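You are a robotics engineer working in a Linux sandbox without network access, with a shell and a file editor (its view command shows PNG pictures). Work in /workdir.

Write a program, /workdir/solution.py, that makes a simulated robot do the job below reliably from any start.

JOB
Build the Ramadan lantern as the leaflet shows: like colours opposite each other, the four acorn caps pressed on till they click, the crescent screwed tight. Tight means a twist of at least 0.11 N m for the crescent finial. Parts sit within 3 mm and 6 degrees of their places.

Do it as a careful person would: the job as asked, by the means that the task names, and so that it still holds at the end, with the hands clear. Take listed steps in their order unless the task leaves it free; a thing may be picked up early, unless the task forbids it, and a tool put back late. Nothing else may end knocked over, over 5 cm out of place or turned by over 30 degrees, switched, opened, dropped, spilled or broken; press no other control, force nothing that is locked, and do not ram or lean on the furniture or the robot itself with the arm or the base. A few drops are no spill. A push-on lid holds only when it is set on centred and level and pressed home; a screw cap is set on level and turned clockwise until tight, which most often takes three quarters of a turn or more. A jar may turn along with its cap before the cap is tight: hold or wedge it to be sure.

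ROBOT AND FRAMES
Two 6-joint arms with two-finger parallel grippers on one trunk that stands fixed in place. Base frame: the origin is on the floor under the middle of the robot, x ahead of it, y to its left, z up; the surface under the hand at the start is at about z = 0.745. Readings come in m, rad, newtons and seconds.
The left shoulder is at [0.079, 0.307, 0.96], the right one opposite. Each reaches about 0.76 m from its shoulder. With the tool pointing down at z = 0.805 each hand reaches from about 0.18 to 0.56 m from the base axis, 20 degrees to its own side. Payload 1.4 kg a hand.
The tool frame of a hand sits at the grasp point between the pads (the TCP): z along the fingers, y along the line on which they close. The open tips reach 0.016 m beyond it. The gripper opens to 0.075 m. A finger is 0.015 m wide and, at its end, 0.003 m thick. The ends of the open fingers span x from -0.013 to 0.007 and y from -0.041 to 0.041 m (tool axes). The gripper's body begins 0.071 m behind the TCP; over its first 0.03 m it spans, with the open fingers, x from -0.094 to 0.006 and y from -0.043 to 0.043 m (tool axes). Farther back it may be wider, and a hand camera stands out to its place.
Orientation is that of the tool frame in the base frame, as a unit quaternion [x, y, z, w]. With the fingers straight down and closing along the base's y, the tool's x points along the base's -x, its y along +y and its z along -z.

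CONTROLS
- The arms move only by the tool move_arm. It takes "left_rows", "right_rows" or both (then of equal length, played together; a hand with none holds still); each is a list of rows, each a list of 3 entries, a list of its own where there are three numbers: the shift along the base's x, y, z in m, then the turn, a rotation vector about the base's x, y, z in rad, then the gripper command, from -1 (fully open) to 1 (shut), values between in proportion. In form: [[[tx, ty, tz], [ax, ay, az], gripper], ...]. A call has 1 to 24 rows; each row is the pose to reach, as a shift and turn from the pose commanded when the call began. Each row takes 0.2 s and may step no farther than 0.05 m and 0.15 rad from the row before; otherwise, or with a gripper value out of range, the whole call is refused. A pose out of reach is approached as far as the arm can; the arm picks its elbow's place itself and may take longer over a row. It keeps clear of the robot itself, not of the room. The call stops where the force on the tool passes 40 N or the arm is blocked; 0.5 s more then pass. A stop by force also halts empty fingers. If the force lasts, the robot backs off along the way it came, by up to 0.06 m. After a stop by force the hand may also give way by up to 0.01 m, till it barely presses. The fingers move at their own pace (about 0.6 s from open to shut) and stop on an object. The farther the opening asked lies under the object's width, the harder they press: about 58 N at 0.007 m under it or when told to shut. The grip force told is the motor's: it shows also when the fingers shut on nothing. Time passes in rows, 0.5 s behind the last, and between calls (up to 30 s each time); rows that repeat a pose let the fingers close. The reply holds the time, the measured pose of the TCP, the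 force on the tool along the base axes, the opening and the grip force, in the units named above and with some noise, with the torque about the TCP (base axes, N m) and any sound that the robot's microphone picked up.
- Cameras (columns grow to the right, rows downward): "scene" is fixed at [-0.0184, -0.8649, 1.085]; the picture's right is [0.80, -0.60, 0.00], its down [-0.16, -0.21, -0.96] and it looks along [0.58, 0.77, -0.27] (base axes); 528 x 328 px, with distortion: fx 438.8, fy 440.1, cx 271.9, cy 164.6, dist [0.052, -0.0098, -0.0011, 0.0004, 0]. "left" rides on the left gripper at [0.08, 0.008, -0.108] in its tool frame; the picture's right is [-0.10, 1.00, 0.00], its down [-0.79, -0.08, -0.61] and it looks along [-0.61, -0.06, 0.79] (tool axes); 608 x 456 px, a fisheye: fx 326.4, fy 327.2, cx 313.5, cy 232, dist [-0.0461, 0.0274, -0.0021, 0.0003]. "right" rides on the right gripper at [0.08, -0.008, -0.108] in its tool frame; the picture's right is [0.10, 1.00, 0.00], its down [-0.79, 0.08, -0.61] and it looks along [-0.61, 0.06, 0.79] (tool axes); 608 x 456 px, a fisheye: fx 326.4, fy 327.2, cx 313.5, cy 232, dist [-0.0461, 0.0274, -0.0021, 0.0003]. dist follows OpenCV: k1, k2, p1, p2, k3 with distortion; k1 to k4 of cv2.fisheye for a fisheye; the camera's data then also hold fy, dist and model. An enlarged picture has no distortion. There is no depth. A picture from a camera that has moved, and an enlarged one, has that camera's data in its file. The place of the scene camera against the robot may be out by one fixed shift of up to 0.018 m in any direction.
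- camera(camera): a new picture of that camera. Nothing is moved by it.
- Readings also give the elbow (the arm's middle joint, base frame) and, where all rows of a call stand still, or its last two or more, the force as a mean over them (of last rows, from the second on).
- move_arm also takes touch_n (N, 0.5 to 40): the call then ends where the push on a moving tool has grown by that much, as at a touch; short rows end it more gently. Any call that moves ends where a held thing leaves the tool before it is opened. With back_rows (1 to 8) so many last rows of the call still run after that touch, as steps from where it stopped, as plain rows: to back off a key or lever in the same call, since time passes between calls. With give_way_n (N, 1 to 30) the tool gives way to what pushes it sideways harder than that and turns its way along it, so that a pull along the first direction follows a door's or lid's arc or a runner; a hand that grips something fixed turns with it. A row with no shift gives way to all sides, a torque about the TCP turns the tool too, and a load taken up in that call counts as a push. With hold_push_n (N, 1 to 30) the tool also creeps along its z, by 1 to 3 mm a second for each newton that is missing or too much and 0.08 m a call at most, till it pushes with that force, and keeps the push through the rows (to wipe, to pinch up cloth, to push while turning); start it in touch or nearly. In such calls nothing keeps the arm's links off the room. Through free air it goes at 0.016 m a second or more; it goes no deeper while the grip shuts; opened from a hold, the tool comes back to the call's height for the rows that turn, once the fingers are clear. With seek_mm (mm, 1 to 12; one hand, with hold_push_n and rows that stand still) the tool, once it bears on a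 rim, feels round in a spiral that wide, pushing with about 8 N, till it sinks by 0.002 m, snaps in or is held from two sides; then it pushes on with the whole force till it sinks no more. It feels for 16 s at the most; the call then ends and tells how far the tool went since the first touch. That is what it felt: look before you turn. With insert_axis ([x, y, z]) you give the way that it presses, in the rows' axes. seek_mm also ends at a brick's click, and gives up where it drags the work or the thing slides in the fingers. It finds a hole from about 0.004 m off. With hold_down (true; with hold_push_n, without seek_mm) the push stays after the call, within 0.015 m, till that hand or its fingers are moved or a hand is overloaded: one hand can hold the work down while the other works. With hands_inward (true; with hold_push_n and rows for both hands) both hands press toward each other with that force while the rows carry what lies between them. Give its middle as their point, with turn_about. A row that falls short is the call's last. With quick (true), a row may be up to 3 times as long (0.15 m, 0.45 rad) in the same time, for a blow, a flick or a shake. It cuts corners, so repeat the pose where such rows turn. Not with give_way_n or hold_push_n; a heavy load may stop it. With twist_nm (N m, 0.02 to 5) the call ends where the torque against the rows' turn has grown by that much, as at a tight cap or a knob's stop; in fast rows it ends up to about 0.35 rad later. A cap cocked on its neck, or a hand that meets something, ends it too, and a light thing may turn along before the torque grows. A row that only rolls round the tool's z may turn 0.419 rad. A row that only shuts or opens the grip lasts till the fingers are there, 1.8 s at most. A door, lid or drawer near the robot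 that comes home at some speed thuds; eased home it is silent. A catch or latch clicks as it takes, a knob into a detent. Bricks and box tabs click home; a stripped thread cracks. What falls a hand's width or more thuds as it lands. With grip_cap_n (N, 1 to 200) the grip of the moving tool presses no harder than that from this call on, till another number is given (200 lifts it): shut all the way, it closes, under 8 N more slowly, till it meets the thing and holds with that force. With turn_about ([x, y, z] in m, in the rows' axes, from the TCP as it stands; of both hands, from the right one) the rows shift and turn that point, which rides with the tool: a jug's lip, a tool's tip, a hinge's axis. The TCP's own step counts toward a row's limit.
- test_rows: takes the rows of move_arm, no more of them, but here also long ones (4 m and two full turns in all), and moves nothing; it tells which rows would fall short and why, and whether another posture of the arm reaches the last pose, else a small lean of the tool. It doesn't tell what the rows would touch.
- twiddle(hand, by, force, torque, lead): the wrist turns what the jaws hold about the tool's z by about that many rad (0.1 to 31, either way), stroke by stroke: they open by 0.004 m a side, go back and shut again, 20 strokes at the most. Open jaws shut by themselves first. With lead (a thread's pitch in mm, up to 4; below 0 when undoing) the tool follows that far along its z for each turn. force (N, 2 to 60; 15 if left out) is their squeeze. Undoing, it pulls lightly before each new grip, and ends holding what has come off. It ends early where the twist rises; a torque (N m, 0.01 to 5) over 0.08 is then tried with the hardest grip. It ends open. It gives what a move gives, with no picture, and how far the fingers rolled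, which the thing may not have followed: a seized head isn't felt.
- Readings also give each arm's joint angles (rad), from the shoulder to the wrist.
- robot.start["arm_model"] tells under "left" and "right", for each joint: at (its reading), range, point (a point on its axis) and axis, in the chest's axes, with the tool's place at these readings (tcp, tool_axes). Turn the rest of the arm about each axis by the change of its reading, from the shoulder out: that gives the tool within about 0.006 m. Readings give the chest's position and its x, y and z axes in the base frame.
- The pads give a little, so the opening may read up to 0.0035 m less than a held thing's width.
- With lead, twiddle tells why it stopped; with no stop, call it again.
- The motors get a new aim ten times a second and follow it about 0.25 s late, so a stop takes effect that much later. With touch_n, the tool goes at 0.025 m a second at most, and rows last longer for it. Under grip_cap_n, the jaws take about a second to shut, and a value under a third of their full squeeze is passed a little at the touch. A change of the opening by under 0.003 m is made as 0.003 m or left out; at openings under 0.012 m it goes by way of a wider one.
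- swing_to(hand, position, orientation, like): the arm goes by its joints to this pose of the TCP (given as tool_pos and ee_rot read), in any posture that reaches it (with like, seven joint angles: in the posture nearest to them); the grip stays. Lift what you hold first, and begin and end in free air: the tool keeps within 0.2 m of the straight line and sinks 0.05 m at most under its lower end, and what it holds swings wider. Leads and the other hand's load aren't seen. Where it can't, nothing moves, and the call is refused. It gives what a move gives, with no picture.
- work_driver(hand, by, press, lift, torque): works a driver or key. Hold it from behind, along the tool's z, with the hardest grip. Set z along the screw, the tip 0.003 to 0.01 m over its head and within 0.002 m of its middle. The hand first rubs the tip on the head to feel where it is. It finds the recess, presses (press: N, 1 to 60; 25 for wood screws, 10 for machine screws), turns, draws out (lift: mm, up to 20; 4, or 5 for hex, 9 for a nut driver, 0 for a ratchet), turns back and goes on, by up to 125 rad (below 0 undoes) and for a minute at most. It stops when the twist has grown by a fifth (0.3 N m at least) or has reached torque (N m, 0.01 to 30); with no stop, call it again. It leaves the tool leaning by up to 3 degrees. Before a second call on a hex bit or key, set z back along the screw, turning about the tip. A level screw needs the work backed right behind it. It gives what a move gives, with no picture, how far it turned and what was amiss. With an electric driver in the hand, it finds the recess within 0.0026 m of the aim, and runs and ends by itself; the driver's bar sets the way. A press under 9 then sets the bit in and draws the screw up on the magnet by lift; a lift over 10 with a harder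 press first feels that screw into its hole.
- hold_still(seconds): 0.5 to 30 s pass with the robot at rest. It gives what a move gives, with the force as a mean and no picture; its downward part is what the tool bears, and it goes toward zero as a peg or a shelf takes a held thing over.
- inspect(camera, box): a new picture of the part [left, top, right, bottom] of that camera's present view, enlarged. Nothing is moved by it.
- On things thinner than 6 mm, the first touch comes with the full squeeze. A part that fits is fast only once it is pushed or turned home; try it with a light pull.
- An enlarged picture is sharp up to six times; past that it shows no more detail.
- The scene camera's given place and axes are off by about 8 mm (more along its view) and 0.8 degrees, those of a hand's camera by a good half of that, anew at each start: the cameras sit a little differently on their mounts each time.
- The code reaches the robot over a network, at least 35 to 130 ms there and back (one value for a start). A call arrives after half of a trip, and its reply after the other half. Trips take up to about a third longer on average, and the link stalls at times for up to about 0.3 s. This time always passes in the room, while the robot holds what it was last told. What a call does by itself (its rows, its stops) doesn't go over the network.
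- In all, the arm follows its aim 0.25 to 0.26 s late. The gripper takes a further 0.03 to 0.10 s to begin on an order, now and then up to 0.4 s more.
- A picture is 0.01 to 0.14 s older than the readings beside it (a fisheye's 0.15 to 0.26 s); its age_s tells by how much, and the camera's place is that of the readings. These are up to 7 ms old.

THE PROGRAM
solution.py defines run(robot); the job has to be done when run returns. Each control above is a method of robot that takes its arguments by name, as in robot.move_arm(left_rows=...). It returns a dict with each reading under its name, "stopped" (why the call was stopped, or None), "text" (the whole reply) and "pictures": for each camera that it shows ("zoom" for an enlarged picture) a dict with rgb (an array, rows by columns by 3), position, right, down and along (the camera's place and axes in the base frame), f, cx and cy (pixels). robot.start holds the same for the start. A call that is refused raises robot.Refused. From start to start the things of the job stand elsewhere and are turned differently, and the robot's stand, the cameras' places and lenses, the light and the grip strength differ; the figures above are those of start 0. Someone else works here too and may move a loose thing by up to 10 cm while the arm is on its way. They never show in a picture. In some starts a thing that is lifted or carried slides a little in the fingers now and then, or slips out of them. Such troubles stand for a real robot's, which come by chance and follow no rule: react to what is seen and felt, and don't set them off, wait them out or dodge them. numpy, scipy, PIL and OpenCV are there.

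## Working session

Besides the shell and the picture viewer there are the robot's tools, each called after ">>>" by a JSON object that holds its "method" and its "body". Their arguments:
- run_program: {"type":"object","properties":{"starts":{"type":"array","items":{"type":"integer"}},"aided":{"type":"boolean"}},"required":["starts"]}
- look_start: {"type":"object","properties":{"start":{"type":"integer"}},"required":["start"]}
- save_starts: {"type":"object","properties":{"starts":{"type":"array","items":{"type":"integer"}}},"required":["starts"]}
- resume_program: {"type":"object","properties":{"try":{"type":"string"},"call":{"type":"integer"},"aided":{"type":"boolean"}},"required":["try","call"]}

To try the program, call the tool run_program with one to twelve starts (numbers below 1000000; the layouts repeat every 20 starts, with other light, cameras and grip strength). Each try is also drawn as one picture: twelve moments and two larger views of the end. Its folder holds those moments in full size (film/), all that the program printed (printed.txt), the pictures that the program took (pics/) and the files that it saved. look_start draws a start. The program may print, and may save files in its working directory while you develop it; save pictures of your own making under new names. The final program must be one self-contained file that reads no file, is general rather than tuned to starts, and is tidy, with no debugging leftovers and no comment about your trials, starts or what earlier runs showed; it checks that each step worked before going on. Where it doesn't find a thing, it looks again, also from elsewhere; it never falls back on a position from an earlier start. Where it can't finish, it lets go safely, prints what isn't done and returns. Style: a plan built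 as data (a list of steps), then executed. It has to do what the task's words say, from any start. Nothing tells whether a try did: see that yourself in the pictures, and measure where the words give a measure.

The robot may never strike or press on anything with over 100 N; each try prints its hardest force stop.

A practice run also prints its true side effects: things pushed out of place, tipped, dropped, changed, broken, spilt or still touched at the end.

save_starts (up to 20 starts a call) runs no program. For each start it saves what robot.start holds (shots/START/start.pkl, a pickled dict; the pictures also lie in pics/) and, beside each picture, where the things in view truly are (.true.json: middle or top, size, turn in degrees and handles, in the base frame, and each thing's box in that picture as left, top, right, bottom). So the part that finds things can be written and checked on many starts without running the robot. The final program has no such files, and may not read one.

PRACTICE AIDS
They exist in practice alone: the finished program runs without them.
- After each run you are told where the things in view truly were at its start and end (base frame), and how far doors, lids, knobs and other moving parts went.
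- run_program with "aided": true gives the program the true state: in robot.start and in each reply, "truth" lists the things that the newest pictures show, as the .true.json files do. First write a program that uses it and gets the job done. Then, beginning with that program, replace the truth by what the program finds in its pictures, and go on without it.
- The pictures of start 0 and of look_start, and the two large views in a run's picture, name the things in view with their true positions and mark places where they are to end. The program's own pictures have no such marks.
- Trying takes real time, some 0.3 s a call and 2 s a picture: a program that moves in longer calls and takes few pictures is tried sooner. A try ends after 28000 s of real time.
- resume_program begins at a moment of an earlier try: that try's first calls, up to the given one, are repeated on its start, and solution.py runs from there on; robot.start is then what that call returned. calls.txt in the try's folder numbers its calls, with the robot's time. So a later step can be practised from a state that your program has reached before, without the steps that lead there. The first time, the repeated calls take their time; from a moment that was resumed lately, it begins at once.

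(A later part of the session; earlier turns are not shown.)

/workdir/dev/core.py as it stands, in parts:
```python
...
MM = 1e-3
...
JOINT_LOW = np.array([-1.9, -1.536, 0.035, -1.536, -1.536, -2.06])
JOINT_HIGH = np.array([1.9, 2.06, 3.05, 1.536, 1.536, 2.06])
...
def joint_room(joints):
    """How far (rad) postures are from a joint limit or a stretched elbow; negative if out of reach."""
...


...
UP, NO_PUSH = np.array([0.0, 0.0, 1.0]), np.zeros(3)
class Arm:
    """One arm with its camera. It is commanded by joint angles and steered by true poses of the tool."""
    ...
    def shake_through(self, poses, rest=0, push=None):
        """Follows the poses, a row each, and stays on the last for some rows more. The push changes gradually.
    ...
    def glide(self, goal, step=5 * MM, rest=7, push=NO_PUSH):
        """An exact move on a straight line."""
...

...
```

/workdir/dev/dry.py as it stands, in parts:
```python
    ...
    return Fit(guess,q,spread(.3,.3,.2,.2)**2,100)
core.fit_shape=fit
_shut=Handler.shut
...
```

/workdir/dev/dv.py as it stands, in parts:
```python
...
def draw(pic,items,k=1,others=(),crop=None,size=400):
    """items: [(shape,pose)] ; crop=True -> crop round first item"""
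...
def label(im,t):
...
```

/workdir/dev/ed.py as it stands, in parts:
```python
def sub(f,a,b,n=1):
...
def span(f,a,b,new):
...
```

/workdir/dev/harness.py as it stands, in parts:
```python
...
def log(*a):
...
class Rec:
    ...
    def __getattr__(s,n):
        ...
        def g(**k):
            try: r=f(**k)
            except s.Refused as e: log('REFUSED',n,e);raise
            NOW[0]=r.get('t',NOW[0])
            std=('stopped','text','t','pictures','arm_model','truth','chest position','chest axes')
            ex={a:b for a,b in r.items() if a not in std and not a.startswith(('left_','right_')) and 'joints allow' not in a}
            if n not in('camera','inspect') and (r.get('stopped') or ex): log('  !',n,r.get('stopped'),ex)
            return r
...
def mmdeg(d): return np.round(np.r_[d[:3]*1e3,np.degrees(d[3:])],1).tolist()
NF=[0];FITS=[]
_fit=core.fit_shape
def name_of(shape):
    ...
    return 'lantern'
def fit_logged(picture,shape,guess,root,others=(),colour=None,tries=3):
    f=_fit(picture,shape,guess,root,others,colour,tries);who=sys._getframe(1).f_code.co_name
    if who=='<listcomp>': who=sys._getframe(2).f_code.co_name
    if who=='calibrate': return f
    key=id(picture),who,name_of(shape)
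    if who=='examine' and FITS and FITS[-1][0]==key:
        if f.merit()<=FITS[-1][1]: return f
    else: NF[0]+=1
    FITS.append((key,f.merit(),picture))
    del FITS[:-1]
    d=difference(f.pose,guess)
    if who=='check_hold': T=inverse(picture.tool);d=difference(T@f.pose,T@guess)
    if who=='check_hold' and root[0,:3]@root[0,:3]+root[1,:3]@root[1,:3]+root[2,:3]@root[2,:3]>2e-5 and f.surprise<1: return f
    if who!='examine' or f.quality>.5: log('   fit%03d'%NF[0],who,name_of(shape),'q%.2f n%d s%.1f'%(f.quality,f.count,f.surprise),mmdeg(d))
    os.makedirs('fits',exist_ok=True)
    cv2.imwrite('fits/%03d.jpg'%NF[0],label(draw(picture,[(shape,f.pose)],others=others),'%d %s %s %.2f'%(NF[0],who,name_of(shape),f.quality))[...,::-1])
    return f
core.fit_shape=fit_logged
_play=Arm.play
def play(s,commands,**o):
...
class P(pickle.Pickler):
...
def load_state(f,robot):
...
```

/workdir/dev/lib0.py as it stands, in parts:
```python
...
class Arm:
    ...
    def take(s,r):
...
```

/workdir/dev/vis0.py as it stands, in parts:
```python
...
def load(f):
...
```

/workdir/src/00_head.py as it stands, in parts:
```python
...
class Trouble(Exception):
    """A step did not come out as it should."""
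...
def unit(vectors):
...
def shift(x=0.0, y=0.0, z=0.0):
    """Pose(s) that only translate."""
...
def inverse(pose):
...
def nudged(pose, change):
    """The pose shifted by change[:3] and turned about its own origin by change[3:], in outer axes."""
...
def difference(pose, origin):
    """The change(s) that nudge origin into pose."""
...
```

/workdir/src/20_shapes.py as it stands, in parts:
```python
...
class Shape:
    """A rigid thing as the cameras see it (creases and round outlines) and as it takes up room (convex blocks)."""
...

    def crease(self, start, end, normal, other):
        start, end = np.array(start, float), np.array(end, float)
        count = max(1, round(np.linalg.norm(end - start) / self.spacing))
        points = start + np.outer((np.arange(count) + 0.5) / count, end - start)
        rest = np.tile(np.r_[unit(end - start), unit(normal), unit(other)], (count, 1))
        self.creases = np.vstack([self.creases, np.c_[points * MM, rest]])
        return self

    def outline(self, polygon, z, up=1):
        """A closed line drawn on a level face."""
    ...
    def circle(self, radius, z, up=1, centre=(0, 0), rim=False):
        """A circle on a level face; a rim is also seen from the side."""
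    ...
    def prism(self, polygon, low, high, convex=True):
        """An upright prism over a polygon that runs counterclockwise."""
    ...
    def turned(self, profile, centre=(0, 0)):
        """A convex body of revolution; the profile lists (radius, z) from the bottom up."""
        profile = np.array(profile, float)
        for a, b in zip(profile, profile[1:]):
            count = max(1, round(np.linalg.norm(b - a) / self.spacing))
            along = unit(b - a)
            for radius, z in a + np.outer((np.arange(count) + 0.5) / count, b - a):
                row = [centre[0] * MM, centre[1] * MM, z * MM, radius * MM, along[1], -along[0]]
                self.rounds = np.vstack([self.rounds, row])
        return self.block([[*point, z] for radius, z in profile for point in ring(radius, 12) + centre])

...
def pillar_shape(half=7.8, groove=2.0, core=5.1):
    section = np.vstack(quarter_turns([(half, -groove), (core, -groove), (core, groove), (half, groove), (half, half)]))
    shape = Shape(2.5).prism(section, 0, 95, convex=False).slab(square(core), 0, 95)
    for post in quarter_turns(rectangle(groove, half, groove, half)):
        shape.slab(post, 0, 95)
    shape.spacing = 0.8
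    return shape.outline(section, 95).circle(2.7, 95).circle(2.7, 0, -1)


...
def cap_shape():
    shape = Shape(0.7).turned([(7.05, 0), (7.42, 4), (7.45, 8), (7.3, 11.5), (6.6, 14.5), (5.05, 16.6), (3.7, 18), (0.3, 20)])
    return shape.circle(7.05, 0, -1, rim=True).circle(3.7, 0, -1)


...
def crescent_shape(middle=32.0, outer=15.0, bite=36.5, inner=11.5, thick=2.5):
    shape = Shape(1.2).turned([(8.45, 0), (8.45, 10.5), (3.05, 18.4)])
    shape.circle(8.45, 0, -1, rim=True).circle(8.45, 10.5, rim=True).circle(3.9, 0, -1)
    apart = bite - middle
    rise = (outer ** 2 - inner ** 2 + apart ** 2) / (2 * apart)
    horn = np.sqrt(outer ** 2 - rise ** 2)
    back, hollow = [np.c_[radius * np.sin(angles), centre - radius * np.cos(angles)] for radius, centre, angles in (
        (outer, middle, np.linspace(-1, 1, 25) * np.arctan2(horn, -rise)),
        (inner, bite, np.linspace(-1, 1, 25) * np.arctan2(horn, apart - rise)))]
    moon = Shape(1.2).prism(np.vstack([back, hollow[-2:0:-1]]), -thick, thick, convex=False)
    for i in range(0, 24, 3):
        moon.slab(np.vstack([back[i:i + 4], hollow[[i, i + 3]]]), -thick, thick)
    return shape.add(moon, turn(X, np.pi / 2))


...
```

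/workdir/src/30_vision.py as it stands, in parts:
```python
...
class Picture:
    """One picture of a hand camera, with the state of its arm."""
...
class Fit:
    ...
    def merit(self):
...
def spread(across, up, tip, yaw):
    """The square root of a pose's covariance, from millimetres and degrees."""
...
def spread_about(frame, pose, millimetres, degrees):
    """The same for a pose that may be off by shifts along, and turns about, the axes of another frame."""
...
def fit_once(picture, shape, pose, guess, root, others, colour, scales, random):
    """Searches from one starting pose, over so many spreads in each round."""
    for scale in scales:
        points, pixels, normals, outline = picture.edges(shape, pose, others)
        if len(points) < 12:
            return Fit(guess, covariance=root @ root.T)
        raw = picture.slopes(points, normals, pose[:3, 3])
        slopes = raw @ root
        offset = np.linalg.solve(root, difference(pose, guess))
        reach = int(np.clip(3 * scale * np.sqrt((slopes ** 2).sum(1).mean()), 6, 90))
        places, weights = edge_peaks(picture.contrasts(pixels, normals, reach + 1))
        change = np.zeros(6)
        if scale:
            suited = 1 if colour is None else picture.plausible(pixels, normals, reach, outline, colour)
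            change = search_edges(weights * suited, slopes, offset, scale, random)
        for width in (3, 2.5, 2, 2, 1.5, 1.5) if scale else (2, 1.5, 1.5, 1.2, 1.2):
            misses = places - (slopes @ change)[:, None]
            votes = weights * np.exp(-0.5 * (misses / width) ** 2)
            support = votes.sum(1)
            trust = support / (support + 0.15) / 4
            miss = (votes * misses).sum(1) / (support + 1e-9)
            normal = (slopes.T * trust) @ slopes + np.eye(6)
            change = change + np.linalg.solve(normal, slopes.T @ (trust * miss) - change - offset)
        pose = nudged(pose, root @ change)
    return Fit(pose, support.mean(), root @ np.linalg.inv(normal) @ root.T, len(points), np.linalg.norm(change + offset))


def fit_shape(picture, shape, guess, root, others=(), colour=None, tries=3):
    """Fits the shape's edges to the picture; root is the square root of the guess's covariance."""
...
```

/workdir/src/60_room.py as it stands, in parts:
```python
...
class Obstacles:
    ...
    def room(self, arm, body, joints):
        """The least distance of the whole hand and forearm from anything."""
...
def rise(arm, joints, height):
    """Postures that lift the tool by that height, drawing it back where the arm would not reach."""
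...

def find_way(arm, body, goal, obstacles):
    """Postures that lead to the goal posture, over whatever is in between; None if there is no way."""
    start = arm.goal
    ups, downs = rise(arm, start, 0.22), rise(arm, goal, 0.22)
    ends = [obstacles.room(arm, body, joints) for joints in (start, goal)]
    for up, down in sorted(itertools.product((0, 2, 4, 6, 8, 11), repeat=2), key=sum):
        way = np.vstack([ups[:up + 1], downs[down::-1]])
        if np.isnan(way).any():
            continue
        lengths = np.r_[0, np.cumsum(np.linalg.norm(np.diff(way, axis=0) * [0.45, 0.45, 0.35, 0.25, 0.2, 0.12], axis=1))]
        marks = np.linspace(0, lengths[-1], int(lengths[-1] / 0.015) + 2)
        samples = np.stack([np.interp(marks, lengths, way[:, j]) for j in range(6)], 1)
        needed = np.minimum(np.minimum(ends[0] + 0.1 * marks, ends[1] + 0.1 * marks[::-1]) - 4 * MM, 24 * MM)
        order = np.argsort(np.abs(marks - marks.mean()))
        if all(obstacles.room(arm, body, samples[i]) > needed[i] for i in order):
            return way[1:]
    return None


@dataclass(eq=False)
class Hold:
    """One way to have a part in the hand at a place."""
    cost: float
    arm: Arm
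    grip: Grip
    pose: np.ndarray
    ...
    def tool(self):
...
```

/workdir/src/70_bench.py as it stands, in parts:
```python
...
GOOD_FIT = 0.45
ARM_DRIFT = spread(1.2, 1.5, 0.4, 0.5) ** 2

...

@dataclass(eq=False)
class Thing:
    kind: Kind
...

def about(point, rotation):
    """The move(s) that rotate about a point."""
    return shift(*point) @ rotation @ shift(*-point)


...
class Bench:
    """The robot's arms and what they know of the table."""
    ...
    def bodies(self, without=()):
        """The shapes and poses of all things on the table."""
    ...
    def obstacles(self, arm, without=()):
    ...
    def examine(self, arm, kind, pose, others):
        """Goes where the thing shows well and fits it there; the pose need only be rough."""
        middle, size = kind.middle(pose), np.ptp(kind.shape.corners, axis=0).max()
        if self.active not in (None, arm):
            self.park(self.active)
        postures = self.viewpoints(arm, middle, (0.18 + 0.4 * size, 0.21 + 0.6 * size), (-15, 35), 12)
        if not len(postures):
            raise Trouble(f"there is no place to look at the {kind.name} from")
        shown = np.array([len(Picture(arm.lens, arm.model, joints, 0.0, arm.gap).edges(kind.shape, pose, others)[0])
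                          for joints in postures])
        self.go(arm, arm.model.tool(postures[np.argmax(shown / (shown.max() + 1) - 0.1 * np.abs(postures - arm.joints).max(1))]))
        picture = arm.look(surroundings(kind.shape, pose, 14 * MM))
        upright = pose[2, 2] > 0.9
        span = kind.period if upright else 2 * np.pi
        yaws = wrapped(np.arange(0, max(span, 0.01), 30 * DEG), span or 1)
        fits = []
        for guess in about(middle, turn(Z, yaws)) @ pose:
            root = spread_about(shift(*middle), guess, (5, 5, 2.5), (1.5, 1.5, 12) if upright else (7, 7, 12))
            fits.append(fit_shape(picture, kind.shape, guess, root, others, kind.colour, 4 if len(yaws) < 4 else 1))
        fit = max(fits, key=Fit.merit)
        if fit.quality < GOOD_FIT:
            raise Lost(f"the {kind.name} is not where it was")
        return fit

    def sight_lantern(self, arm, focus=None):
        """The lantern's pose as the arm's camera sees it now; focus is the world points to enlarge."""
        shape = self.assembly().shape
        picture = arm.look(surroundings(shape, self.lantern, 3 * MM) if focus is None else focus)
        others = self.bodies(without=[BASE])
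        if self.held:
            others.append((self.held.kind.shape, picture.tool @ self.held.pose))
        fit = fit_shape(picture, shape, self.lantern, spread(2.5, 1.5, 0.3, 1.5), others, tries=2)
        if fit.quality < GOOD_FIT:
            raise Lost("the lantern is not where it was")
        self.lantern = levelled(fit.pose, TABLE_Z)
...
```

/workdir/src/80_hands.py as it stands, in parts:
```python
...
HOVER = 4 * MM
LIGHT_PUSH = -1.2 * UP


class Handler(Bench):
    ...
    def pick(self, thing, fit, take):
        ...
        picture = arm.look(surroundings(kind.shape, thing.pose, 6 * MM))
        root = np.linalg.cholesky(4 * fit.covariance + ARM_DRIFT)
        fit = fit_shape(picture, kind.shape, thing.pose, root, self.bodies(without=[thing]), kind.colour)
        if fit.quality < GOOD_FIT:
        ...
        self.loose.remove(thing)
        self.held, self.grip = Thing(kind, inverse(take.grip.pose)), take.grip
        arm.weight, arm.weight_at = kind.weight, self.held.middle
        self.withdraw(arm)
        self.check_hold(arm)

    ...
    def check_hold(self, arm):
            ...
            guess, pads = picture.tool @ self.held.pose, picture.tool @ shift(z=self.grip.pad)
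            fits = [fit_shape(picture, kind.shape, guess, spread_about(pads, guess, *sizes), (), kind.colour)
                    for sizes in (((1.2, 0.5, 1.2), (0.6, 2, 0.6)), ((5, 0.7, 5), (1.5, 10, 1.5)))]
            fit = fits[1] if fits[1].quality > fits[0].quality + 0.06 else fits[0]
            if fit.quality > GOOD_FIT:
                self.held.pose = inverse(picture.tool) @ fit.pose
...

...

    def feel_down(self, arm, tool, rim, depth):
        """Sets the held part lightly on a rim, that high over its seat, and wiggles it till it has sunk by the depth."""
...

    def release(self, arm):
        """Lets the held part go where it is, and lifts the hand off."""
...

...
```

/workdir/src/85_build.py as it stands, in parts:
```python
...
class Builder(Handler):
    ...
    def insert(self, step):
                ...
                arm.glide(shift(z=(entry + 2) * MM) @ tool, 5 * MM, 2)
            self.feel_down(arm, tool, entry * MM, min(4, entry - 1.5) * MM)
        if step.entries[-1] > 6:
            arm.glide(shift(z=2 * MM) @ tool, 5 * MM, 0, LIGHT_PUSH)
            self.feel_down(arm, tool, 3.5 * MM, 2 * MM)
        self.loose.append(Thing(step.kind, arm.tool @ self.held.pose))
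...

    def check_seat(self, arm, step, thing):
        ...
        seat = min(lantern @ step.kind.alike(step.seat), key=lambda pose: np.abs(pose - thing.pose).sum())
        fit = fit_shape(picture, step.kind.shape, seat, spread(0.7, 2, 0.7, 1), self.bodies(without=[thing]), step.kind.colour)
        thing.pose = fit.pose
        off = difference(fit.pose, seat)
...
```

>>> {"method": "run_program", "body": {"starts": [0,11,14]}}

```text
start 0: the program ran to its end; ended at 409 s after 208 calls; force stops 0; side effects: fanous pillar0 is still touched; picture: runs/021_start0/film.png
truly, at the start (base frame, m): brass lantern base middle [0.446, -0.078, 0.805], turned -113.0 degrees; grooved pillar middle [0.349, 0.107, 0.797], turned -90.0 degrees; grooved pillar middle [0.413, 0.107, 0.797], turned -90.0 degrees; grooved pillar middle [0.477, 0.107, 0.797], turned -90.0 degrees; grooved pillar middle [0.541, 0.107, 0.797], turned -90.0 degrees; red glass pane middle [0.385, 0.307, 0.794], turned -90.0 degrees; green glass pane middle [0.385, 0.202, 0.794], turned -90.0 degrees; green glass pane middle [0.505, 0.307, 0.794], turned -90.0 degrees; red glass pane middle [0.505, 0.202, 0.794], turned -90.0 degrees; candle holder middle [0.436, -0.394, 0.759], turned 167.0 degrees; battery candle middle [0.374, -0.35, 0.781], turned 69.0 degrees; lantern top plate middle [0.487, -0.303, 0.758], turned -90.0 degrees; lantern dome middle [0.541, -0.486, 0.786], turned -128.0 degrees; acorn cap middle [0.313, -0.367, 0.757], turned 33.0 degrees; acorn cap middle [0.354, -0.397, 0.757], turned 136.0 degrees; acorn cap middle [0.611, -0.35, 0.752], turned 13.0 degrees
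truly, at the end (base frame, m): brass lantern base middle [0.372, -0.017, 0.805], turned -175.0 degrees; grooved pillar middle [0.327, 0.017, 0.912], turned -175.0 degrees; grooved pillar middle [0.408, 0.026, 0.804], turned -84.0 degrees; grooved pillar middle [0.477, 0.107, 0.797], turned -90.0 degrees; grooved pillar middle [0.541, 0.107, 0.797], turned -90.0 degrees; red glass pane middle [0.385, 0.307, 0.794], turned -90.0 degrees; green glass pane middle [0.385, 0.202, 0.794], turned -90.0 degrees; green glass pane middle [0.505, 0.307, 0.794], turned -90.0 degrees; red glass pane middle [0.505, 0.202, 0.794], turned -90.0 degrees; candle holder middle [0.371, -0.017, 0.766], turned -106.0 degrees; battery candle middle [0.371, -0.018, 0.791], turned 140.0 degrees; lantern top plate middle [0.487, -0.303, 0.758], turned -90.0 degrees; lantern dome middle [0.541, -0.486, 0.786], turned -128.0 degrees; acorn cap middle [0.313, -0.367, 0.757], turned 33.0 degrees; acorn cap middle [0.354, -0.397, 0.757], turned 136.0 degrees; acorn cap middle [0.611, -0.35, 0.752], turned 13.0 degrees
step 5 slide pillar 2 over its rod : the pillar does not go in

start 11: the program ran to its end; ended at 503 s after 242 calls; force stops 0; side effects: fanous pillar2 is still touched; picture: runs/021_start11/film.png
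truly, at the start (base frame, m): brass lantern base middle [0.503, 0.124, 0.805], turned -68.0 degrees; grooved pillar middle [0.4, 0.305, 0.797], turned -88.0 degrees; grooved pillar middle [0.464, 0.307, 0.797], turned -88.0 degrees; grooved pillar middle [0.528, 0.308, 0.797], turned -88.0 degrees; grooved pillar middle [0.592, 0.31, 0.797], turned -88.0 degrees; red glass pane middle [0.43, 0.506, 0.794], turned -88.0 degrees; green glass pane middle [0.433, 0.401, 0.794], turned -88.0 degrees; green glass pane middle [0.55, 0.509, 0.794], turned -88.0 degrees; red glass pane middle [0.553, 0.404, 0.794], turned -88.0 degrees; candle holder middle [0.397, -0.045, 0.759], turned 26.0 degrees; battery candle middle [0.46, -0.101, 0.781], turned 15.0 degrees; lantern top plate middle [0.559, -0.075, 0.758], turned -4.0 degrees; lantern dome middle [0.603, -0.251, 0.786], turned 30.0 degrees; acorn cap middle [0.445, -0.303, 0.757], turned 20.0 degrees; acorn cap middle [0.489, -0.24, 0.757], turned 117.0 degrees; acorn cap middle [0.398, -0.18, 0.757], turned -11.0 degrees
truly, at the end (base frame, m): brass lantern base middle [0.376, 0.077, 0.805], turned -44.0 degrees; grooved pillar middle [0.374, 0.133, 0.804], turned 46.0 degrees; grooved pillar middle [0.319, 0.076, 0.804], turned 46.0 degrees; grooved pillar middle [0.377, 0.02, 0.805], turned -132.0 degrees; grooved pillar middle [0.592, 0.31, 0.797], turned -88.0 degrees; red glass pane middle [0.43, 0.506, 0.794], turned -88.0 degrees; green glass pane middle [0.433, 0.401, 0.794], turned -88.0 degrees; green glass pane middle [0.55, 0.509, 0.794], turned -88.0 degrees; red glass pane middle [0.553, 0.404, 0.794], turned -88.0 degrees; candle holder middle [0.375, 0.076, 0.766], turned -5.0 degrees;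 battery candle middle [0.375, 0.076, 0.791], turned 62.0 degrees; lantern top plate middle [0.559, -0.076, 0.758], turned -3.0 degrees; lantern dome middle [0.603, -0.251, 0.786], turned 30.0 degrees; acorn cap middle [0.446, -0.304, 0.757], turned 21.0 degrees; acorn cap middle [0.49, -0.241, 0.757], turned 118.0 degrees; acorn cap middle [0.398, -0.181, 0.757], turned -11.0 degrees
step 6 slide pillar 3 over its rod : the pillar does not go in

start 14: the program ran to its end; ended at 114 s after 66 calls; force stops 0; side effects: none; picture: runs/021_start14/film.png
truly, at the start (base frame, m): brass lantern base middle [0.424, 0.096, 0.805], turned -91.0 degrees; grooved pillar middle [0.299, 0.257, 0.797], turned -90.0 degrees; grooved pillar middle [0.363, 0.257, 0.797], turned -90.0 degrees; grooved pillar middle [0.427, 0.257, 0.797], turned -90.0 degrees; grooved pillar middle [0.491, 0.257, 0.797], turned -90.0 degrees; red glass pane middle [0.335, 0.457, 0.794], turned -90.0 degrees; green glass pane middle [0.335, 0.352, 0.794], turned -90.0 degrees; green glass pane middle [0.455, 0.457, 0.794], turned -90.0 degrees; red glass pane middle [0.455, 0.352, 0.794], turned -90.0 degrees; candle holder middle [0.342, -0.119, 0.759], turned 35.0 degrees; battery candle middle [0.337, -0.184, 0.781], turned -53.0 degrees; lantern top plate middle [0.45, -0.114, 0.758], turned 178.0 degrees; lantern dome middle [0.46, -0.248, 0.786], turned -88.0 degrees; acorn cap middle [0.399, -0.234, 0.757], turned 44.0 degrees; acorn cap middle [0.414, -0.309, 0.757], turned -107.0 degrees; acorn cap middle [0.561, -0.329, 0.752], turned 1.0 degrees
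truly, at the end (base frame, m): brass lantern base middle [0.424, 0.096, 0.805], turned -91.0 degrees; grooved pillar middle [0.299, 0.257, 0.797], turned -90.0 degrees; grooved pillar middle [0.363, 0.257, 0.797], turned -90.0 degrees; grooved pillar middle [0.427, 0.257, 0.797], turned -90.0 degrees; grooved pillar middle [0.491, 0.257, 0.797], turned -90.0 degrees; red glass pane middle [0.335, 0.457, 0.794], turned -90.0 degrees; green glass pane middle [0.335, 0.352, 0.794], turned -90.0 degrees; green glass pane middle [0.455, 0.457, 0.794], turned -90.0 degrees; red glass pane middle [0.455, 0.352, 0.794], turned -90.0 degrees; candle holder middle [0.342, -0.119, 0.759], turned 35.0 degrees; battery candle middle [0.337, -0.184, 0.781], turned -53.0 degrees; lantern top plate middle [0.45, -0.114, 0.758], turned 178.0 degrees; lantern dome middle [0.46, -0.248, 0.786], turned -88.0 degrees; acorn cap middle [0.399, -0.234, 0.757], turned 44.0 degrees; acorn cap middle [0.414, -0.309, 0.757], turned -107.0 degrees; acorn cap middle [0.561, -0.329, 0.752], turned 1.0 degrees
step 0 look over the table : there is no free way for the right hand
```

```bash
cd /workdir; dev/lg 021_start0 xxx | tail -22; echo; dev/lg 021_start11 xxx | tail -24; dev/lg 021_start11 | grep -E "feel_down|insert|STEP|check_seat" | head -24; rm -f /tmp/m.png; python3 dev/mont.py 4 0.55 $(ls runs/021_start0/fits/* | tail -4) $(ls runs/021_start11/fits/* | tail -4)
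```

```text
 359.7 fit039 examine pillar q0.74 n476 s1.1 [-0.2,0.1,1.2,0.2,-0.3,-11.7]
 359.7 > pick pillar left at [0.341 0.107 0.799] tilt 10 head -0 cost 0.55
 362.8 fit040 pick pillar q0.67 n513 s0.7 [-0,0,0.1,0,0,0.4]
 366.3 settle n13 off [1,0.8,-0.4,0,0,0.4] z 107.8 w 28.5 
 369.3 reach_down n12 off [-1.4,1.9,-0.9,0.3,0.2,0.1] z 91.4 w 28.5 
 371.7 reach_down n9 off [-1.6,0.1,-0.8,0.3,0.1,-0.1] z 91.5 w 28.5 
 374.1 reach_down n9 off [-0.2,0.8,-1.1,0.2,0.2,0.1] z 91.2 w 28.5 
 375.2 set_gap n2 off [-0.2,0.8,-1.1,0.2,0.2,0.1] z 91.2 w 15.6 
 377.6 withdraw n9 off [-0.1,0.8,-2.3,0.1,-0,0.1] z 133.8 w 15.6 
 377.6 fit041 check_hold pillar q0.78 n512 s1.3 [-0.6,-0.6,-1.1,0.4,-0.4,-0.1]
 382.0 fit043 check_hold pillar q0.71 n512 s0.8 [0.1,0,0.5,-0.1,0.4,-0.3]
 382.0 fit045 sight_lantern lantern q0.63 n1364 s0.9 [0.4,-1.1,-0.6,0.1,0.1,-0.5]
 385.9 settle n12 off [0.2,0,-0.4,0,0.1,0.2] z 207.3 w 15.6 W 1.24
 385.9 fit046 check_hold pillar q0.75 n510 s1.1 [2.9,0.2,-0.3,-0.1,1.9,0.3]
 385.9 fit048 sight_lantern lantern q0.65 n1337 s0.3 [-0.6,-0.5,0.1,0,0,-0.1]
 389.7 settle n10 off [-2,-0.9,-0.3,0.1,0.2,-0.3] z 208.2 w 15.6 W 1.33
 392.3 settle n10 off [0.2,-0.2,-0.4,-0,0.1,-0.1] z 208.1 w 15.6 W 1.28
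 394.8 feel_down n10 off [-2.3,-0.2,4.3,-0.1,-0,-0.2] z 204.8 w 15.6 
 399.6 feel_down n21 off [-1.2,0.1,4.1,-0.2,-0.3,-0.2] z 204.7 w 15.6 
 404.4 feel_down n21 off [-1.1,-0.3,4.2,-0.5,-0.3,-0.3] z 204.7 w 15.6 
 409.2 feel_down n21 off [-1.1,-0.3,4.2,-0.3,-0.2,-0.1] z 204.7 w 15.6 
 409.2 TROUBLE the pillar does not go in

 448.2 fit051 examine pillar q0.70 n509 s2.3 [-1.3,2.6,0.1,0.1,-0.1,26.7]
 448.2 fit051 examine pillar q0.70 n509 s0.6 [-1.3,2.6,0,0.1,-0.1,-3.3]
 448.2 > pick pillar left at [0.528 0.306 0.798] tilt 20 head 1 cost 0.59
 452.4 fit052 pick pillar q0.66 n512 s1.1 [0.2,0.2,-1.2,0.1,0.4,-0.3]
 455.9 settle n13 off [1,2.6,1.3,0.2,-0.2,0.2] z 106.8 w 28.5 
 458.5 settle n10 off [0.1,-0.4,-0.1,-0.1,0,-0.2] z 105.4 w 28.5 
 461.4 reach_down n12 off [-0,1.2,-1.2,0.1,0.2,0.3] z 88.3 w 28.5 
 462.6 set_gap n2 off [-0.4,0.1,-1.2,0.1,0.2,0.2] z 88.3 w 15.6 
 465.0 withdraw n9 off [-2,-1,-2.1,0,0.3,-0.1] z 132.7 w 15.6 
 465.0 fit053 check_hold pillar q0.74 n497 s1.4 [-0.5,-0.4,-1.2,0.3,-0.1,0.4]
 468.4 fit055 check_hold pillar q0.71 n495 s0.7 [0.1,0.1,-0.4,-0,-0.3,-0]
 468.4 fit057 sight_lantern lantern q0.56 n527 s2.2 [-0.2,0.1,-3.1,0.1,-0.2,0.8]
 472.1 settle n12 off [0.4,-1.1,-0.3,-0.1,-0,-0.1] z 203.6 w 15.6 W 1.24
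 472.1 fit058 check_hold pillar q0.74 n493 s0.2 [-0,0,-0,-0,0,-0.1]
 472.1 fit060 sight_lantern lantern q0.58 n535 s1.8 [0.3,0.6,-2.3,0.1,-0.3,0.1]
 475.6 settle n10 off [-0.7,-0.9,-0.6,0,-0.1,-0.1] z 204.0 w 15.6 W 1.19
 478.2 settle n10 off [0.1,-0,-0.7,-0,0,0.1] z 203.9 w 15.6 W 1.26
 480.8 feel_down n10 off [0.6,1.3,-1.3,0.3,0,0.1] z 195.3 w 15.6 
 486.0 insert n23 off [-1,0.7,-0.6,0.2,-0.1,-0.3] z 100.0 w 15.6 
 488.4 feel_down n9 off [-0.3,0.6,0.4,0.1,-0.1,0] z 95.0 w 15.6 
 493.2 feel_down n21 off [-0.2,0.4,0.6,0.2,-0.1,0.2] z 95.2 w 15.6 
 498.0 feel_down n21 off [0.7,1.5,0.5,0.2,-0.2,0.2] z 95.0 w 15.6 
 502.8 feel_down n21 off [1.2,2,0.5,0.2,-0.2,0.2] z 95.0 w 15.6 
 502.8 TROUBLE the pillar does not go in
 0.0 STEP 0 look over the table
 145.1 STEP 1 draw the base within reach
 198.9 STEP 2 set the candle holder into the base
 255.4 feel_down n10 off [0.7,1.8,4.2,0.1,0,0] z 39.9 w 38.7 
 260.1 feel_down n21 off [1,0.8,-0.9,0.2,0,0.3] z 34.8 w 38.7 
 267.4 fit014 check_seat holder q0.73 n118 s1.2 [-0.1,-0.8,-0.4,-0.1,-0.1,-0]
 267.4 STEP 3 stand the candle in the holder
 312.4 feel_down n10 off [0.6,-2,-3.3,-0.1,0.1,-0.2] z 65.9 w 28.8 
 313.6 insert n3 off [-0.3,-1.3,-2,0.1,-0,-0.1] z 58.2 w 28.8 
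 315.5 feel_down n7 off [1,-2.1,-1.9,-0,-0,-0.1] z 57.8 w 28.8 
 322.6 fit026 check_seat candle q0.81 n96 s2.3 [-0.5,-1.4,-1.1,0.4,-0.1,-0]
 322.6 STEP 4 slide pillar 1 over its rod
 368.7 feel_down n11 off [-0.1,-0.5,-2.4,-0.2,0.3,-0] z 198.4 w 15.6 
 373.9 insert n23 off [0.2,-0.1,-0.7,-0.2,0.4,0.2] z 104.1 w 15.6 
 376.2 feel_down n9 off [-0.6,-1.2,-0.7,-0.1,0.3,-0] z 98.1 w 15.6 
 383.8 fit038 check_seat pillar q0.78 n494 s1.7 [-0.6,0.2,2.3,-0.2,0.5,-0.1]
 383.8 STEP 5 slide pillar 2 over its rod
 429.0 feel_down n11 off [0.1,0.6,-2.7,0.2,0.2,0.2] z 196.7 w 15.6 
 434.1 insert n23 off [0.1,0.7,-0.7,-0.1,0.1,0.1] z 102.7 w 15.6 
 436.5 feel_down n9 off [-0.3,0.4,-0.9,-0,0.1,-0] z 96.5 w 15.6 
 444.2 fit050 check_seat pillar q0.88 n481 s1.0 [-0.6,0.1,0.1,-0.2,0.3,0.1]
 444.2 STEP 6 slide pillar 3 over its rod
 480.8 feel_down n10 off [0.6,1.3,-1.3,0.3,0,0.1] z 195.3 w 15.6 
 486.0 insert n23 off [-1,0.7,-0.6,0.2,-0.1,-0.3] z 100.0 w 15.6 
```

View /tmp/m.png

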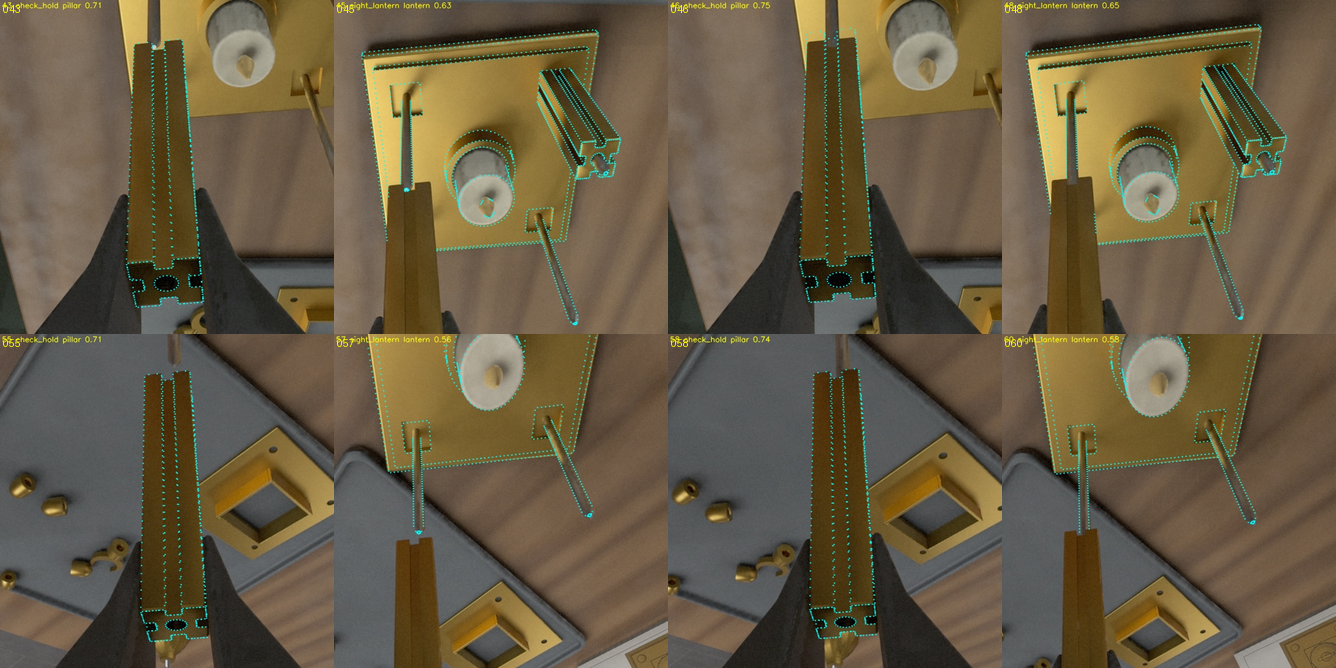

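```bash
cd /workdir; ls runs/021_start0/pics | tail -4; tail -3 runs/021_start0/calls.txt | cut -c1-100; PYTHONPATH=dev python3 - <<'E'
from ed import *
f='src/20_shapes.py'
sub(f,'''    def crease(self, start, end, normal, other):
        start, end = np.array(start, float), np.array(end, float)
        count = max(1, round(np.linalg.norm(end - start) / self.spacing))
        points = start + np.outer((np.arange(count) + 0.5) / count, end - start)
        rest = np.tile(np.r_[unit(end - start), unit(normal), unit(other)], (count, 1))
''','''    def dots(self, start, end):
        """Points along an edge. They lie sparser on a long one, lest it outweigh the short ones."""
        length = np.linalg.norm(end - start)
        count = max(1, round(min(2 * length, 4.5 * np.sqrt(length)) / self.spacing))
        return start + np.outer((np.arange(count) + 0.5) / count, end - start)

    def crease(self, start, end, normal, other):
        start, end = np.array(start, float), np.array(end, float)
        points = self.dots(start, end)
        rest = np.tile(np.r_[unit(end - start), unit(normal), unit(other)], (len(points), 1))
''')
sub(f,'''            count = max(1, round(np.linalg.norm(b - a) / self.spacing))
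            along = unit(b - a)
            for radius, z in a + np.outer((np.arange(count) + 0.5) / count, b - a):
''','''            along = unit(b - a)
            for radius, z in self.dots(a, b):
''')
sub(f,'''    shape.spacing = 0.8
    return shape.outline(section, 95).circle(2.7, 95).circle(2.7, 0, -1)''','''    for end, up in ((0, -1), (95, 1)):
        shape.circle(2.7, end, up)
    return shape''')
sub(f,'Shape(2.5).prism(section','Shape(1.8).prism(section')
sub(f,'Shape(0.7).turned','Shape(1.0).turned')
sub(f,'Shape(1.2).prism(np.vstack([back','Shape(2.0).prism(np.vstack([back')
sub('src/30_vision.py','support / (support + 0.15) / 4','support / (support + 0.15) * min(0.25, 12 / len(points) ** 0.75)')
f='src/60_room.py'
span(f,'def find_way','@dataclass(eq=False)\nclass Hold','''def find_way(arm, body, goal, obstacles):
    """Postures that lead to the goal posture, over or round whatever is in between; None if there is no way."""
    ups, downs = rise(arm, arm.goal, 0.22), rise(arm, goal, 0.22)
    ends = [obstacles.room(arm, body, joints) for joints in (arm.goal, goal)]
    random = np.random.default_rng(0)
    heights = sorted(itertools.product((0, 2, 4, 6, 8, 11), repeat=2), key=sum)
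    for trial in range(len(heights) + 400):
        up, down = heights[trial] if trial < len(heights) else random.integers(0, 8, 2)
        via = np.zeros((0, 6))
        if trial >= len(heights):
            via = (ups[up] + downs[down]) / 2 + random.normal(size=(1, 6)) * min(0.6, trial / 400)
        way = np.vstack([ups[:up + 1], via.clip(JOINT_LOW + 0.1, JOINT_HIGH - 0.1), downs[down::-1]])
        if not joint_room(way[1:]).min() > -0.01:
            continue
        lengths = np.r_[0, np.cumsum(np.linalg.norm(np.diff(way, axis=0) * [0.45, 0.45, 0.35, 0.25, 0.2, 0.12], axis=1))]
        marks = np.linspace(0, lengths[-1], int(lengths[-1] / 0.015) + 2)
        samples = np.stack([np.interp(marks, lengths, way[:, j]) for j in range(6)], 1)
        growth = 0.1 if trial < len(heights) else 0.05
        needed = np.minimum(np.minimum(ends[0] + growth * marks, ends[1] + growth * marks[::-1]) - 4 * MM, 24 * MM)
        if all(obstacles.room(arm, body, samples[i]) > needed[i] for i in random.permutation(len(marks))):
            return way[1:]
    return None


''')
f='src/70_bench.py'
sub(f,'''def about(point''','''def likeliest(picture, shape, guess, roots, others=(), colour=None):
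    """Fits a shape that is most likely near the guess (the first spread), but may be farther off (the second)."""
    near = fit_shape(picture, shape, guess, roots[0], others, colour, 1)
    far = fit_shape(picture, shape, guess, roots[1], others, colour)
    return far if far.quality > near.quality + 0.05 else near


def about(point''')
sub(f,'''        fit = fit_shape(picture, shape, self.lantern, spread(2.5, 1.5, 0.3, 1.5), others, tries=2)
''','''        fit = likeliest(picture, shape, self.lantern, (spread(1.2, 0.4, 0.15, 0.6), spread(5, 0.7, 0.2, 3)), others)
''')
sub(f,'''(5, 5, 2.5), (1.5, 1.5, 12) if upright else (7, 7, 12))''','''(6, 6, 0.7 if upright else 1.5), (0.4, 0.4, 12) if upright else (7, 7, 12))''')
sub(f,'ARM_DRIFT = spread(1.2, 1.5, 0.4, 0.5) ** 2','ARM_DRIFT = spread(1.0, 0.5, 0.2, 0.4) ** 2')
f='src/80_hands.py'
sub(f,'root = np.linalg.cholesky(4 * fit.covariance + ARM_DRIFT)\n        fit = fit_shape(picture, kind.shape, thing.pose, root, self.bodies(without=[thing]), kind.colour)',
'''roots = np.linalg.cholesky(2 * fit.covariance + ARM_DRIFT), spread_about(shift(*thing.middle), thing.pose, (4, 4, 2), (3, 3, 6))
        fit = likeliest(picture, kind.shape, thing.pose, roots, self.bodies(without=[thing]), kind.colour)''')
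sub(f,'''        self.held, self.grip = Thing(kind, inverse(take.grip.pose)), take.grip
''','''        self.held, self.grip = Thing(kind, inverse(take.grip.pose)), take.grip
        missed = difference(inverse(arm.tool) @ tool, np.eye(4))
        self.held.pose = nudged(np.eye(4), missed * [1, 0, 1, 0, 1, 0]) @ self.held.pose
''')
span(f,'            fits = [fit_shape(picture, kind.shape, guess','            if fit.quality > GOOD_FIT','''            roots = [spread_about(pads, guess, *sizes) for sizes in (((0.6, 0.4, 0.5), (0.4, 0.5, 0.4)), ((4, 0.7, 4), (1.5, 8, 1.5)))]
            fit = likeliest(picture, kind.shape, guess, roots, self.bodies(), kind.colour)
''')
span(f,'    def feel_down','    def release','''    def feel_down(self, arm, tool, rim, depth, tries=None):
        """Sets the held part lightly on a rim, that high over its seat, till it sinks by the depth.

        Where it does not, it is wiggled, then lifted and set on a little aside. Returns the seat that it has found.
        """
        angles = np.arange(1, 17) * np.pi / 4
        sizes = 4 * MM * np.minimum(1, np.minimum(np.arange(1, 17), np.arange(16)[::-1]) / 4)
        across = unit(tool[:2, 1])
        for number, (ahead, aside) in enumerate(FEELERS[:tries]):
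            place = shift(*(ahead * across[::-1] * [1, -1] + aside * across) * MM) @ tool
            if number:
                arm.glide(shift(z=rim + HOVER) @ place, 2 * MM, 6)
            goal = shift(z=rim - depth) @ place
            arm.glide(goal, 2 * MM, 5, LIGHT_PUSH)
            if arm.tool[2, 3] > goal[2, 3]:
                arm.shake_through(shift(sizes * np.cos(angles), sizes * np.sin(angles)) @ goal, 4)
            if arm.tool[2, 3] < goal[2, 3]:
                return place
        raise Trouble(f"the {self.held.kind.name} does not go in")

''')
sub(f,'LIGHT_PUSH = -1.2 * UP\n','LIGHT_PUSH = -1.2 * UP\nFEELERS = ((0, 0), (2, 0), (-2, 0), (0, 1.7), (0, -1.7), (4, 0), (-4, 0))\n')
f='src/85_build.py'
sub(f,'self.feel_down(arm, tool, entry * MM, min(4, entry - 1.5) * MM)','tool = self.feel_down(arm, tool, entry * MM, min(3.5, entry / 2) * MM, None if entry == step.entries[0] else 1)')
sub(f,'self.feel_down(arm, tool, 3.5 * MM, 2 * MM)','self.feel_down(arm, tool, 4 * MM, 1.5 * MM, 1)')
sub(f,'''        fit = fit_shape(picture, step.kind.shape, seat, spread(0.7, 2, 0.7, 1), self.bodies(without=[thing]), step.kind.colour)
''','''        roots = spread(0.5, 0.5, 0.4, 1), spread(1.5, 4, 2, 3)
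        fit = likeliest(picture, step.kind.shape, seat, roots, self.bodies(without=[thing]), step.kind.colour)
''')
f='dev/harness.py'
span(f,'def fit_logged','_play=Arm.play','''def note_fit(who,f,picture,shape,guess,others,extra=''):
    d=difference(f.pose,guess)
    if who=='check_hold': T=inverse(picture.tool);d=difference(T@f.pose,T@guess)
    log('   fit%03d'%NF[0],who,name_of(shape),'q%.2f n%d s%.1f'%(f.quality,f.count,f.surprise),mmdeg(d),extra)
    os.makedirs('fits',exist_ok=True)
    cv2.imwrite('fits/%03d.jpg'%NF[0],label(draw(picture,[(shape,f.pose)],others=others),'%d %s %s %.2f'%(NF[0],who,name_of(shape),f.quality))[...,::-1])
def fit_logged(picture,shape,guess,root,others=(),colour=None,tries=3):
    f=_fit(picture,shape,guess,root,others,colour,tries);FITS.append((f,picture,shape,guess,others));del FITS[:-14]
    return f
core.fit_shape=fit_logged
_lk=core.likeliest
def lk(picture,shape,guess,roots,others=(),colour=None):
    f=_lk(picture,shape,guess,roots,others,colour);who=sys._getframe(1).f_code.co_name;NF[0]+=1
    near,far=FITS[-2][0],FITS[-1][0]
    note_fit(who,f,picture,shape,guess,others,('FAR near%.2f'%near.quality) if f is far else 'far%+.2f'%(far.quality-near.quality))
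    keep(who,picture,shape,guess,roots,others,colour)
    return f
core.likeliest=lk
def keep(who,p,*rest):
    os.makedirs('fits',exist_ok=True)
    P(open('fits/%03d.pkl'%NF[0],'wb')).dump((who,NC[0],{k:v for k,v in p.shot.items() if k!='rgb'},p.tool,p.camera,p.wood,p.gripper)+rest)
def load_fit(run,n):
    who,nc,shot,tool,camera,wood,gripper,*rest=load_state(f'/workdir/runs/{run}/fits/{n:03d}.pkl',None)
    p=Picture.__new__(Picture);p.shot,p.tool,p.camera,p.wood,p.gripper=shot,tool,camera,wood,gripper
    for f in glob.glob(f'/workdir/runs/{run}/pics/*.json'):
        j=json.load(open(f))
        if np.allclose(j.get('position',[9]*3),shot['position'],atol=2e-4) and abs(j['cx']-shot['cx'])<.2 and abs(j['f']-shot['f'])<.2: p.rgb=cv2.imread(f[:-5]+'.png')[...,::-1].copy();break
    return (who,p,*rest)
_ex=Bench.examine
def ex(s,arm,kind,pose,others):
    del FITS[:]
    try: return _ex(s,arm,kind,pose,others)
    finally:
        if FITS: f,p,sh,g,o=max(FITS,key=lambda e:e[0].merit());NF[0]+=1;note_fit('examine',f,p,sh,pose,o);keep('examine',p,kind,pose,o)
Bench.examine=ex
NC=[0]
''')
sub(f,"            NOW[0]=r.get('t',NOW[0])","            NOW[0]=r.get('t',NOW[0]);NC[0]+=1")
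f='dev/dry.py'
sub(f,"core.fit_shape=fit","core.fit_shape=fit;core.likeliest=harness._lk;Bench.examine=harness._ex")
E
python3 build.py; export OMP_NUM_THREADS=1; cat /tmp/h1.py | head -40
```

```text
236_zoom.json
236_zoom.png
237_zoom.json
237_zoom.png
206 399.6 s move_arm
207 404.4 s move_arm
208 409.2 s move_arm
import sys; sys.path.insert(0,'/workdir/dev')
from dv import *
K={k.name:k for k in LARGEST_FIRST};D=pickle.load(open('/tmp/close.pkl','rb'));rng=np.random.default_rng(0)
def err(k,P,T):
    d=np.linalg.norm(k.middle(P)-k.middle(T))*1e3;a=np.degrees(np.arccos(np.clip(P[:3,2]@T[:3,2],-1,1)))
    y=abs(np.degrees(wrapped(yaw_of(inverse(T)@P),k.period))) if k.period else 0
    return d,max(a,y)
R={}
t0=time.time();n=0
for name,pose,T,pics,oth in D:
    k=K[name];oth=[(K[m].shape,q) for m,q in oth]
    for p in pics:
        q0=fit_once(p,k.shape,T,T,spread(.5,.5,.5,.5),oth,None,(0,0),None).quality
        if q0<.5: continue
        for i in range(4):
            mid=k.middle(T);e=np.r_[rng.normal(size=3)*[.004,.004,.0015],0,0,rng.normal()*.15]
            g=shift(*e[:3])@shift(*mid)@turn(Z,e[5])@shift(*-mid)@T
            for col in (k.colour,):
                f=fit_shape(p,k.shape,g,spread(5,2,1.5,10),oth,colour=col,tries=4);d,a=err(k,f.pose,T);n+=1
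                R.setdefault((name,col is not None),[]).append((d,a,f.quality))
for key,v in sorted(R.items()):
    v=np.array(v);ok=(v[:,0]<2)&(v[:,1]<3);print(key,len(v),'ok %.2f'%ok.mean(),'med',np.median(v[ok,:2],0),'q ok',np.percentile(v[ok,2],[0,50]),'q bad',np.percentile(v[~ok,2],[50,100]) if (~ok).any() else '')
print((time.time()-t0)/n)
```

```bash
cd /workdir; export OMP_NUM_THREADS=1; (timeout 500 python3 /tmp/h1.py > /tmp/h1.out &) ; python3 dev/dry.py 021_start0 021_start11; sleep 45; cat /tmp/h1.out
```

```text
021_start0 [ 0.357 -0.018] cpu 8 sim 473 []
021_start11 [0.36  0.084] cpu 8 sim 494 []
```

```bash
sleep 100; cat /tmp/h1.out; pgrep -f h1.py
```

```text
('acorn cap', True) 72 ok 0.89 med [0.825 0.575] q ok [0.739 0.832] q bad [0.758 0.762]
('candle', True) 40 ok 1.00 med [1.027 0.68 ] q ok [0.641 0.716] q bad 
('candle holder', True) 40 ok 1.00 med [0.779 0.178] q ok [0.825 0.861] q bad 
('crescent', True) 44 ok 1.00 med [0.795 0.238] q ok [0.661 0.806] q bad 
('dome', True) 48 ok 1.00 med [0.744 0.346] q ok [0.608 0.657] q bad 
('green pane', True) 40 ok 0.80 med [0.72  0.243] q ok [0.551 0.604] q bad [0.615 0.748]
('pillar', True) 40 ok 0.88 med [0.891 0.268] q ok [0.68  0.717] q bad [0.624 0.773]
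('red pane', True) 48 ok 1.00 med [0.682 0.234] q ok [0.555 0.622] q bad 
('top plate', True) 48 ok 0.98 med [0.884 0.157] q ok [0.685 0.75 ] q bad [0.264 0.264]
0.2821477384794326
```

```bash
cd /workdir; export OMP_NUM_THREADS=1; sed -i "s/^for name,pose,T,pics,oth in D:/for name,pose,T,pics,oth in [d for d in D if d[0] in sys.argv[1:]]:/; s/if (~ok).any() else '')/if (~ok).any() else '',np.round(v[~ok],1).tolist())/; s/spread(5,2,1.5,10)/spread(6,.7,.4,12)/; s/\[.004,.004,.0015\]/[.004,.004,.0005]/" /tmp/h1.py; python3 /tmp/h1.py pillar 'acorn cap' > /tmp/h1.out & python3 /tmp/h1.py 'green pane' 'top plate'; wait; cat /tmp/h1.out
```

```text
('green pane', True) 40 ok 0.72 med [0.67  0.211] q ok [0.551 0.587] q bad [0.64 0.75] [[7.6, 0.8, 0.4], [8.3, 10.5, 0.6], [14.1, 10.5, 0.6], [8.5, 10.4, 0.6], [9.9, 11.7, 0.7], [2.3, 3.0, 0.7], [4.7, 2.9, 0.7], [5.3, 2.9, 0.7], [2.5, 3.0, 0.7], [5.7, 24.1, 0.5], [4.3, 15.5, 0.4]]
('top plate', True) 48 ok 0.98 med [0.872 0.128] q ok [0.685 0.751] q bad [0.603 0.603] [[3.0, 1.0, 0.6]]
0.29380636323582043
('acorn cap', True) 72 ok 0.97 med [0.763 0.308] q ok [0.721 0.819] q bad [0.785 0.791] [[2.2, 1.7, 0.8], [2.1, 1.6, 0.8]]
('pillar', True) 40 ok 0.93 med [0.749 0.2  ] q ok [0.67  0.714] q bad [0.615 0.773] [[5.4, 15.1, 0.5], [5.7, 14.5, 0.6], [4.5, 0.6, 0.8]]
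0.277529131088938
```

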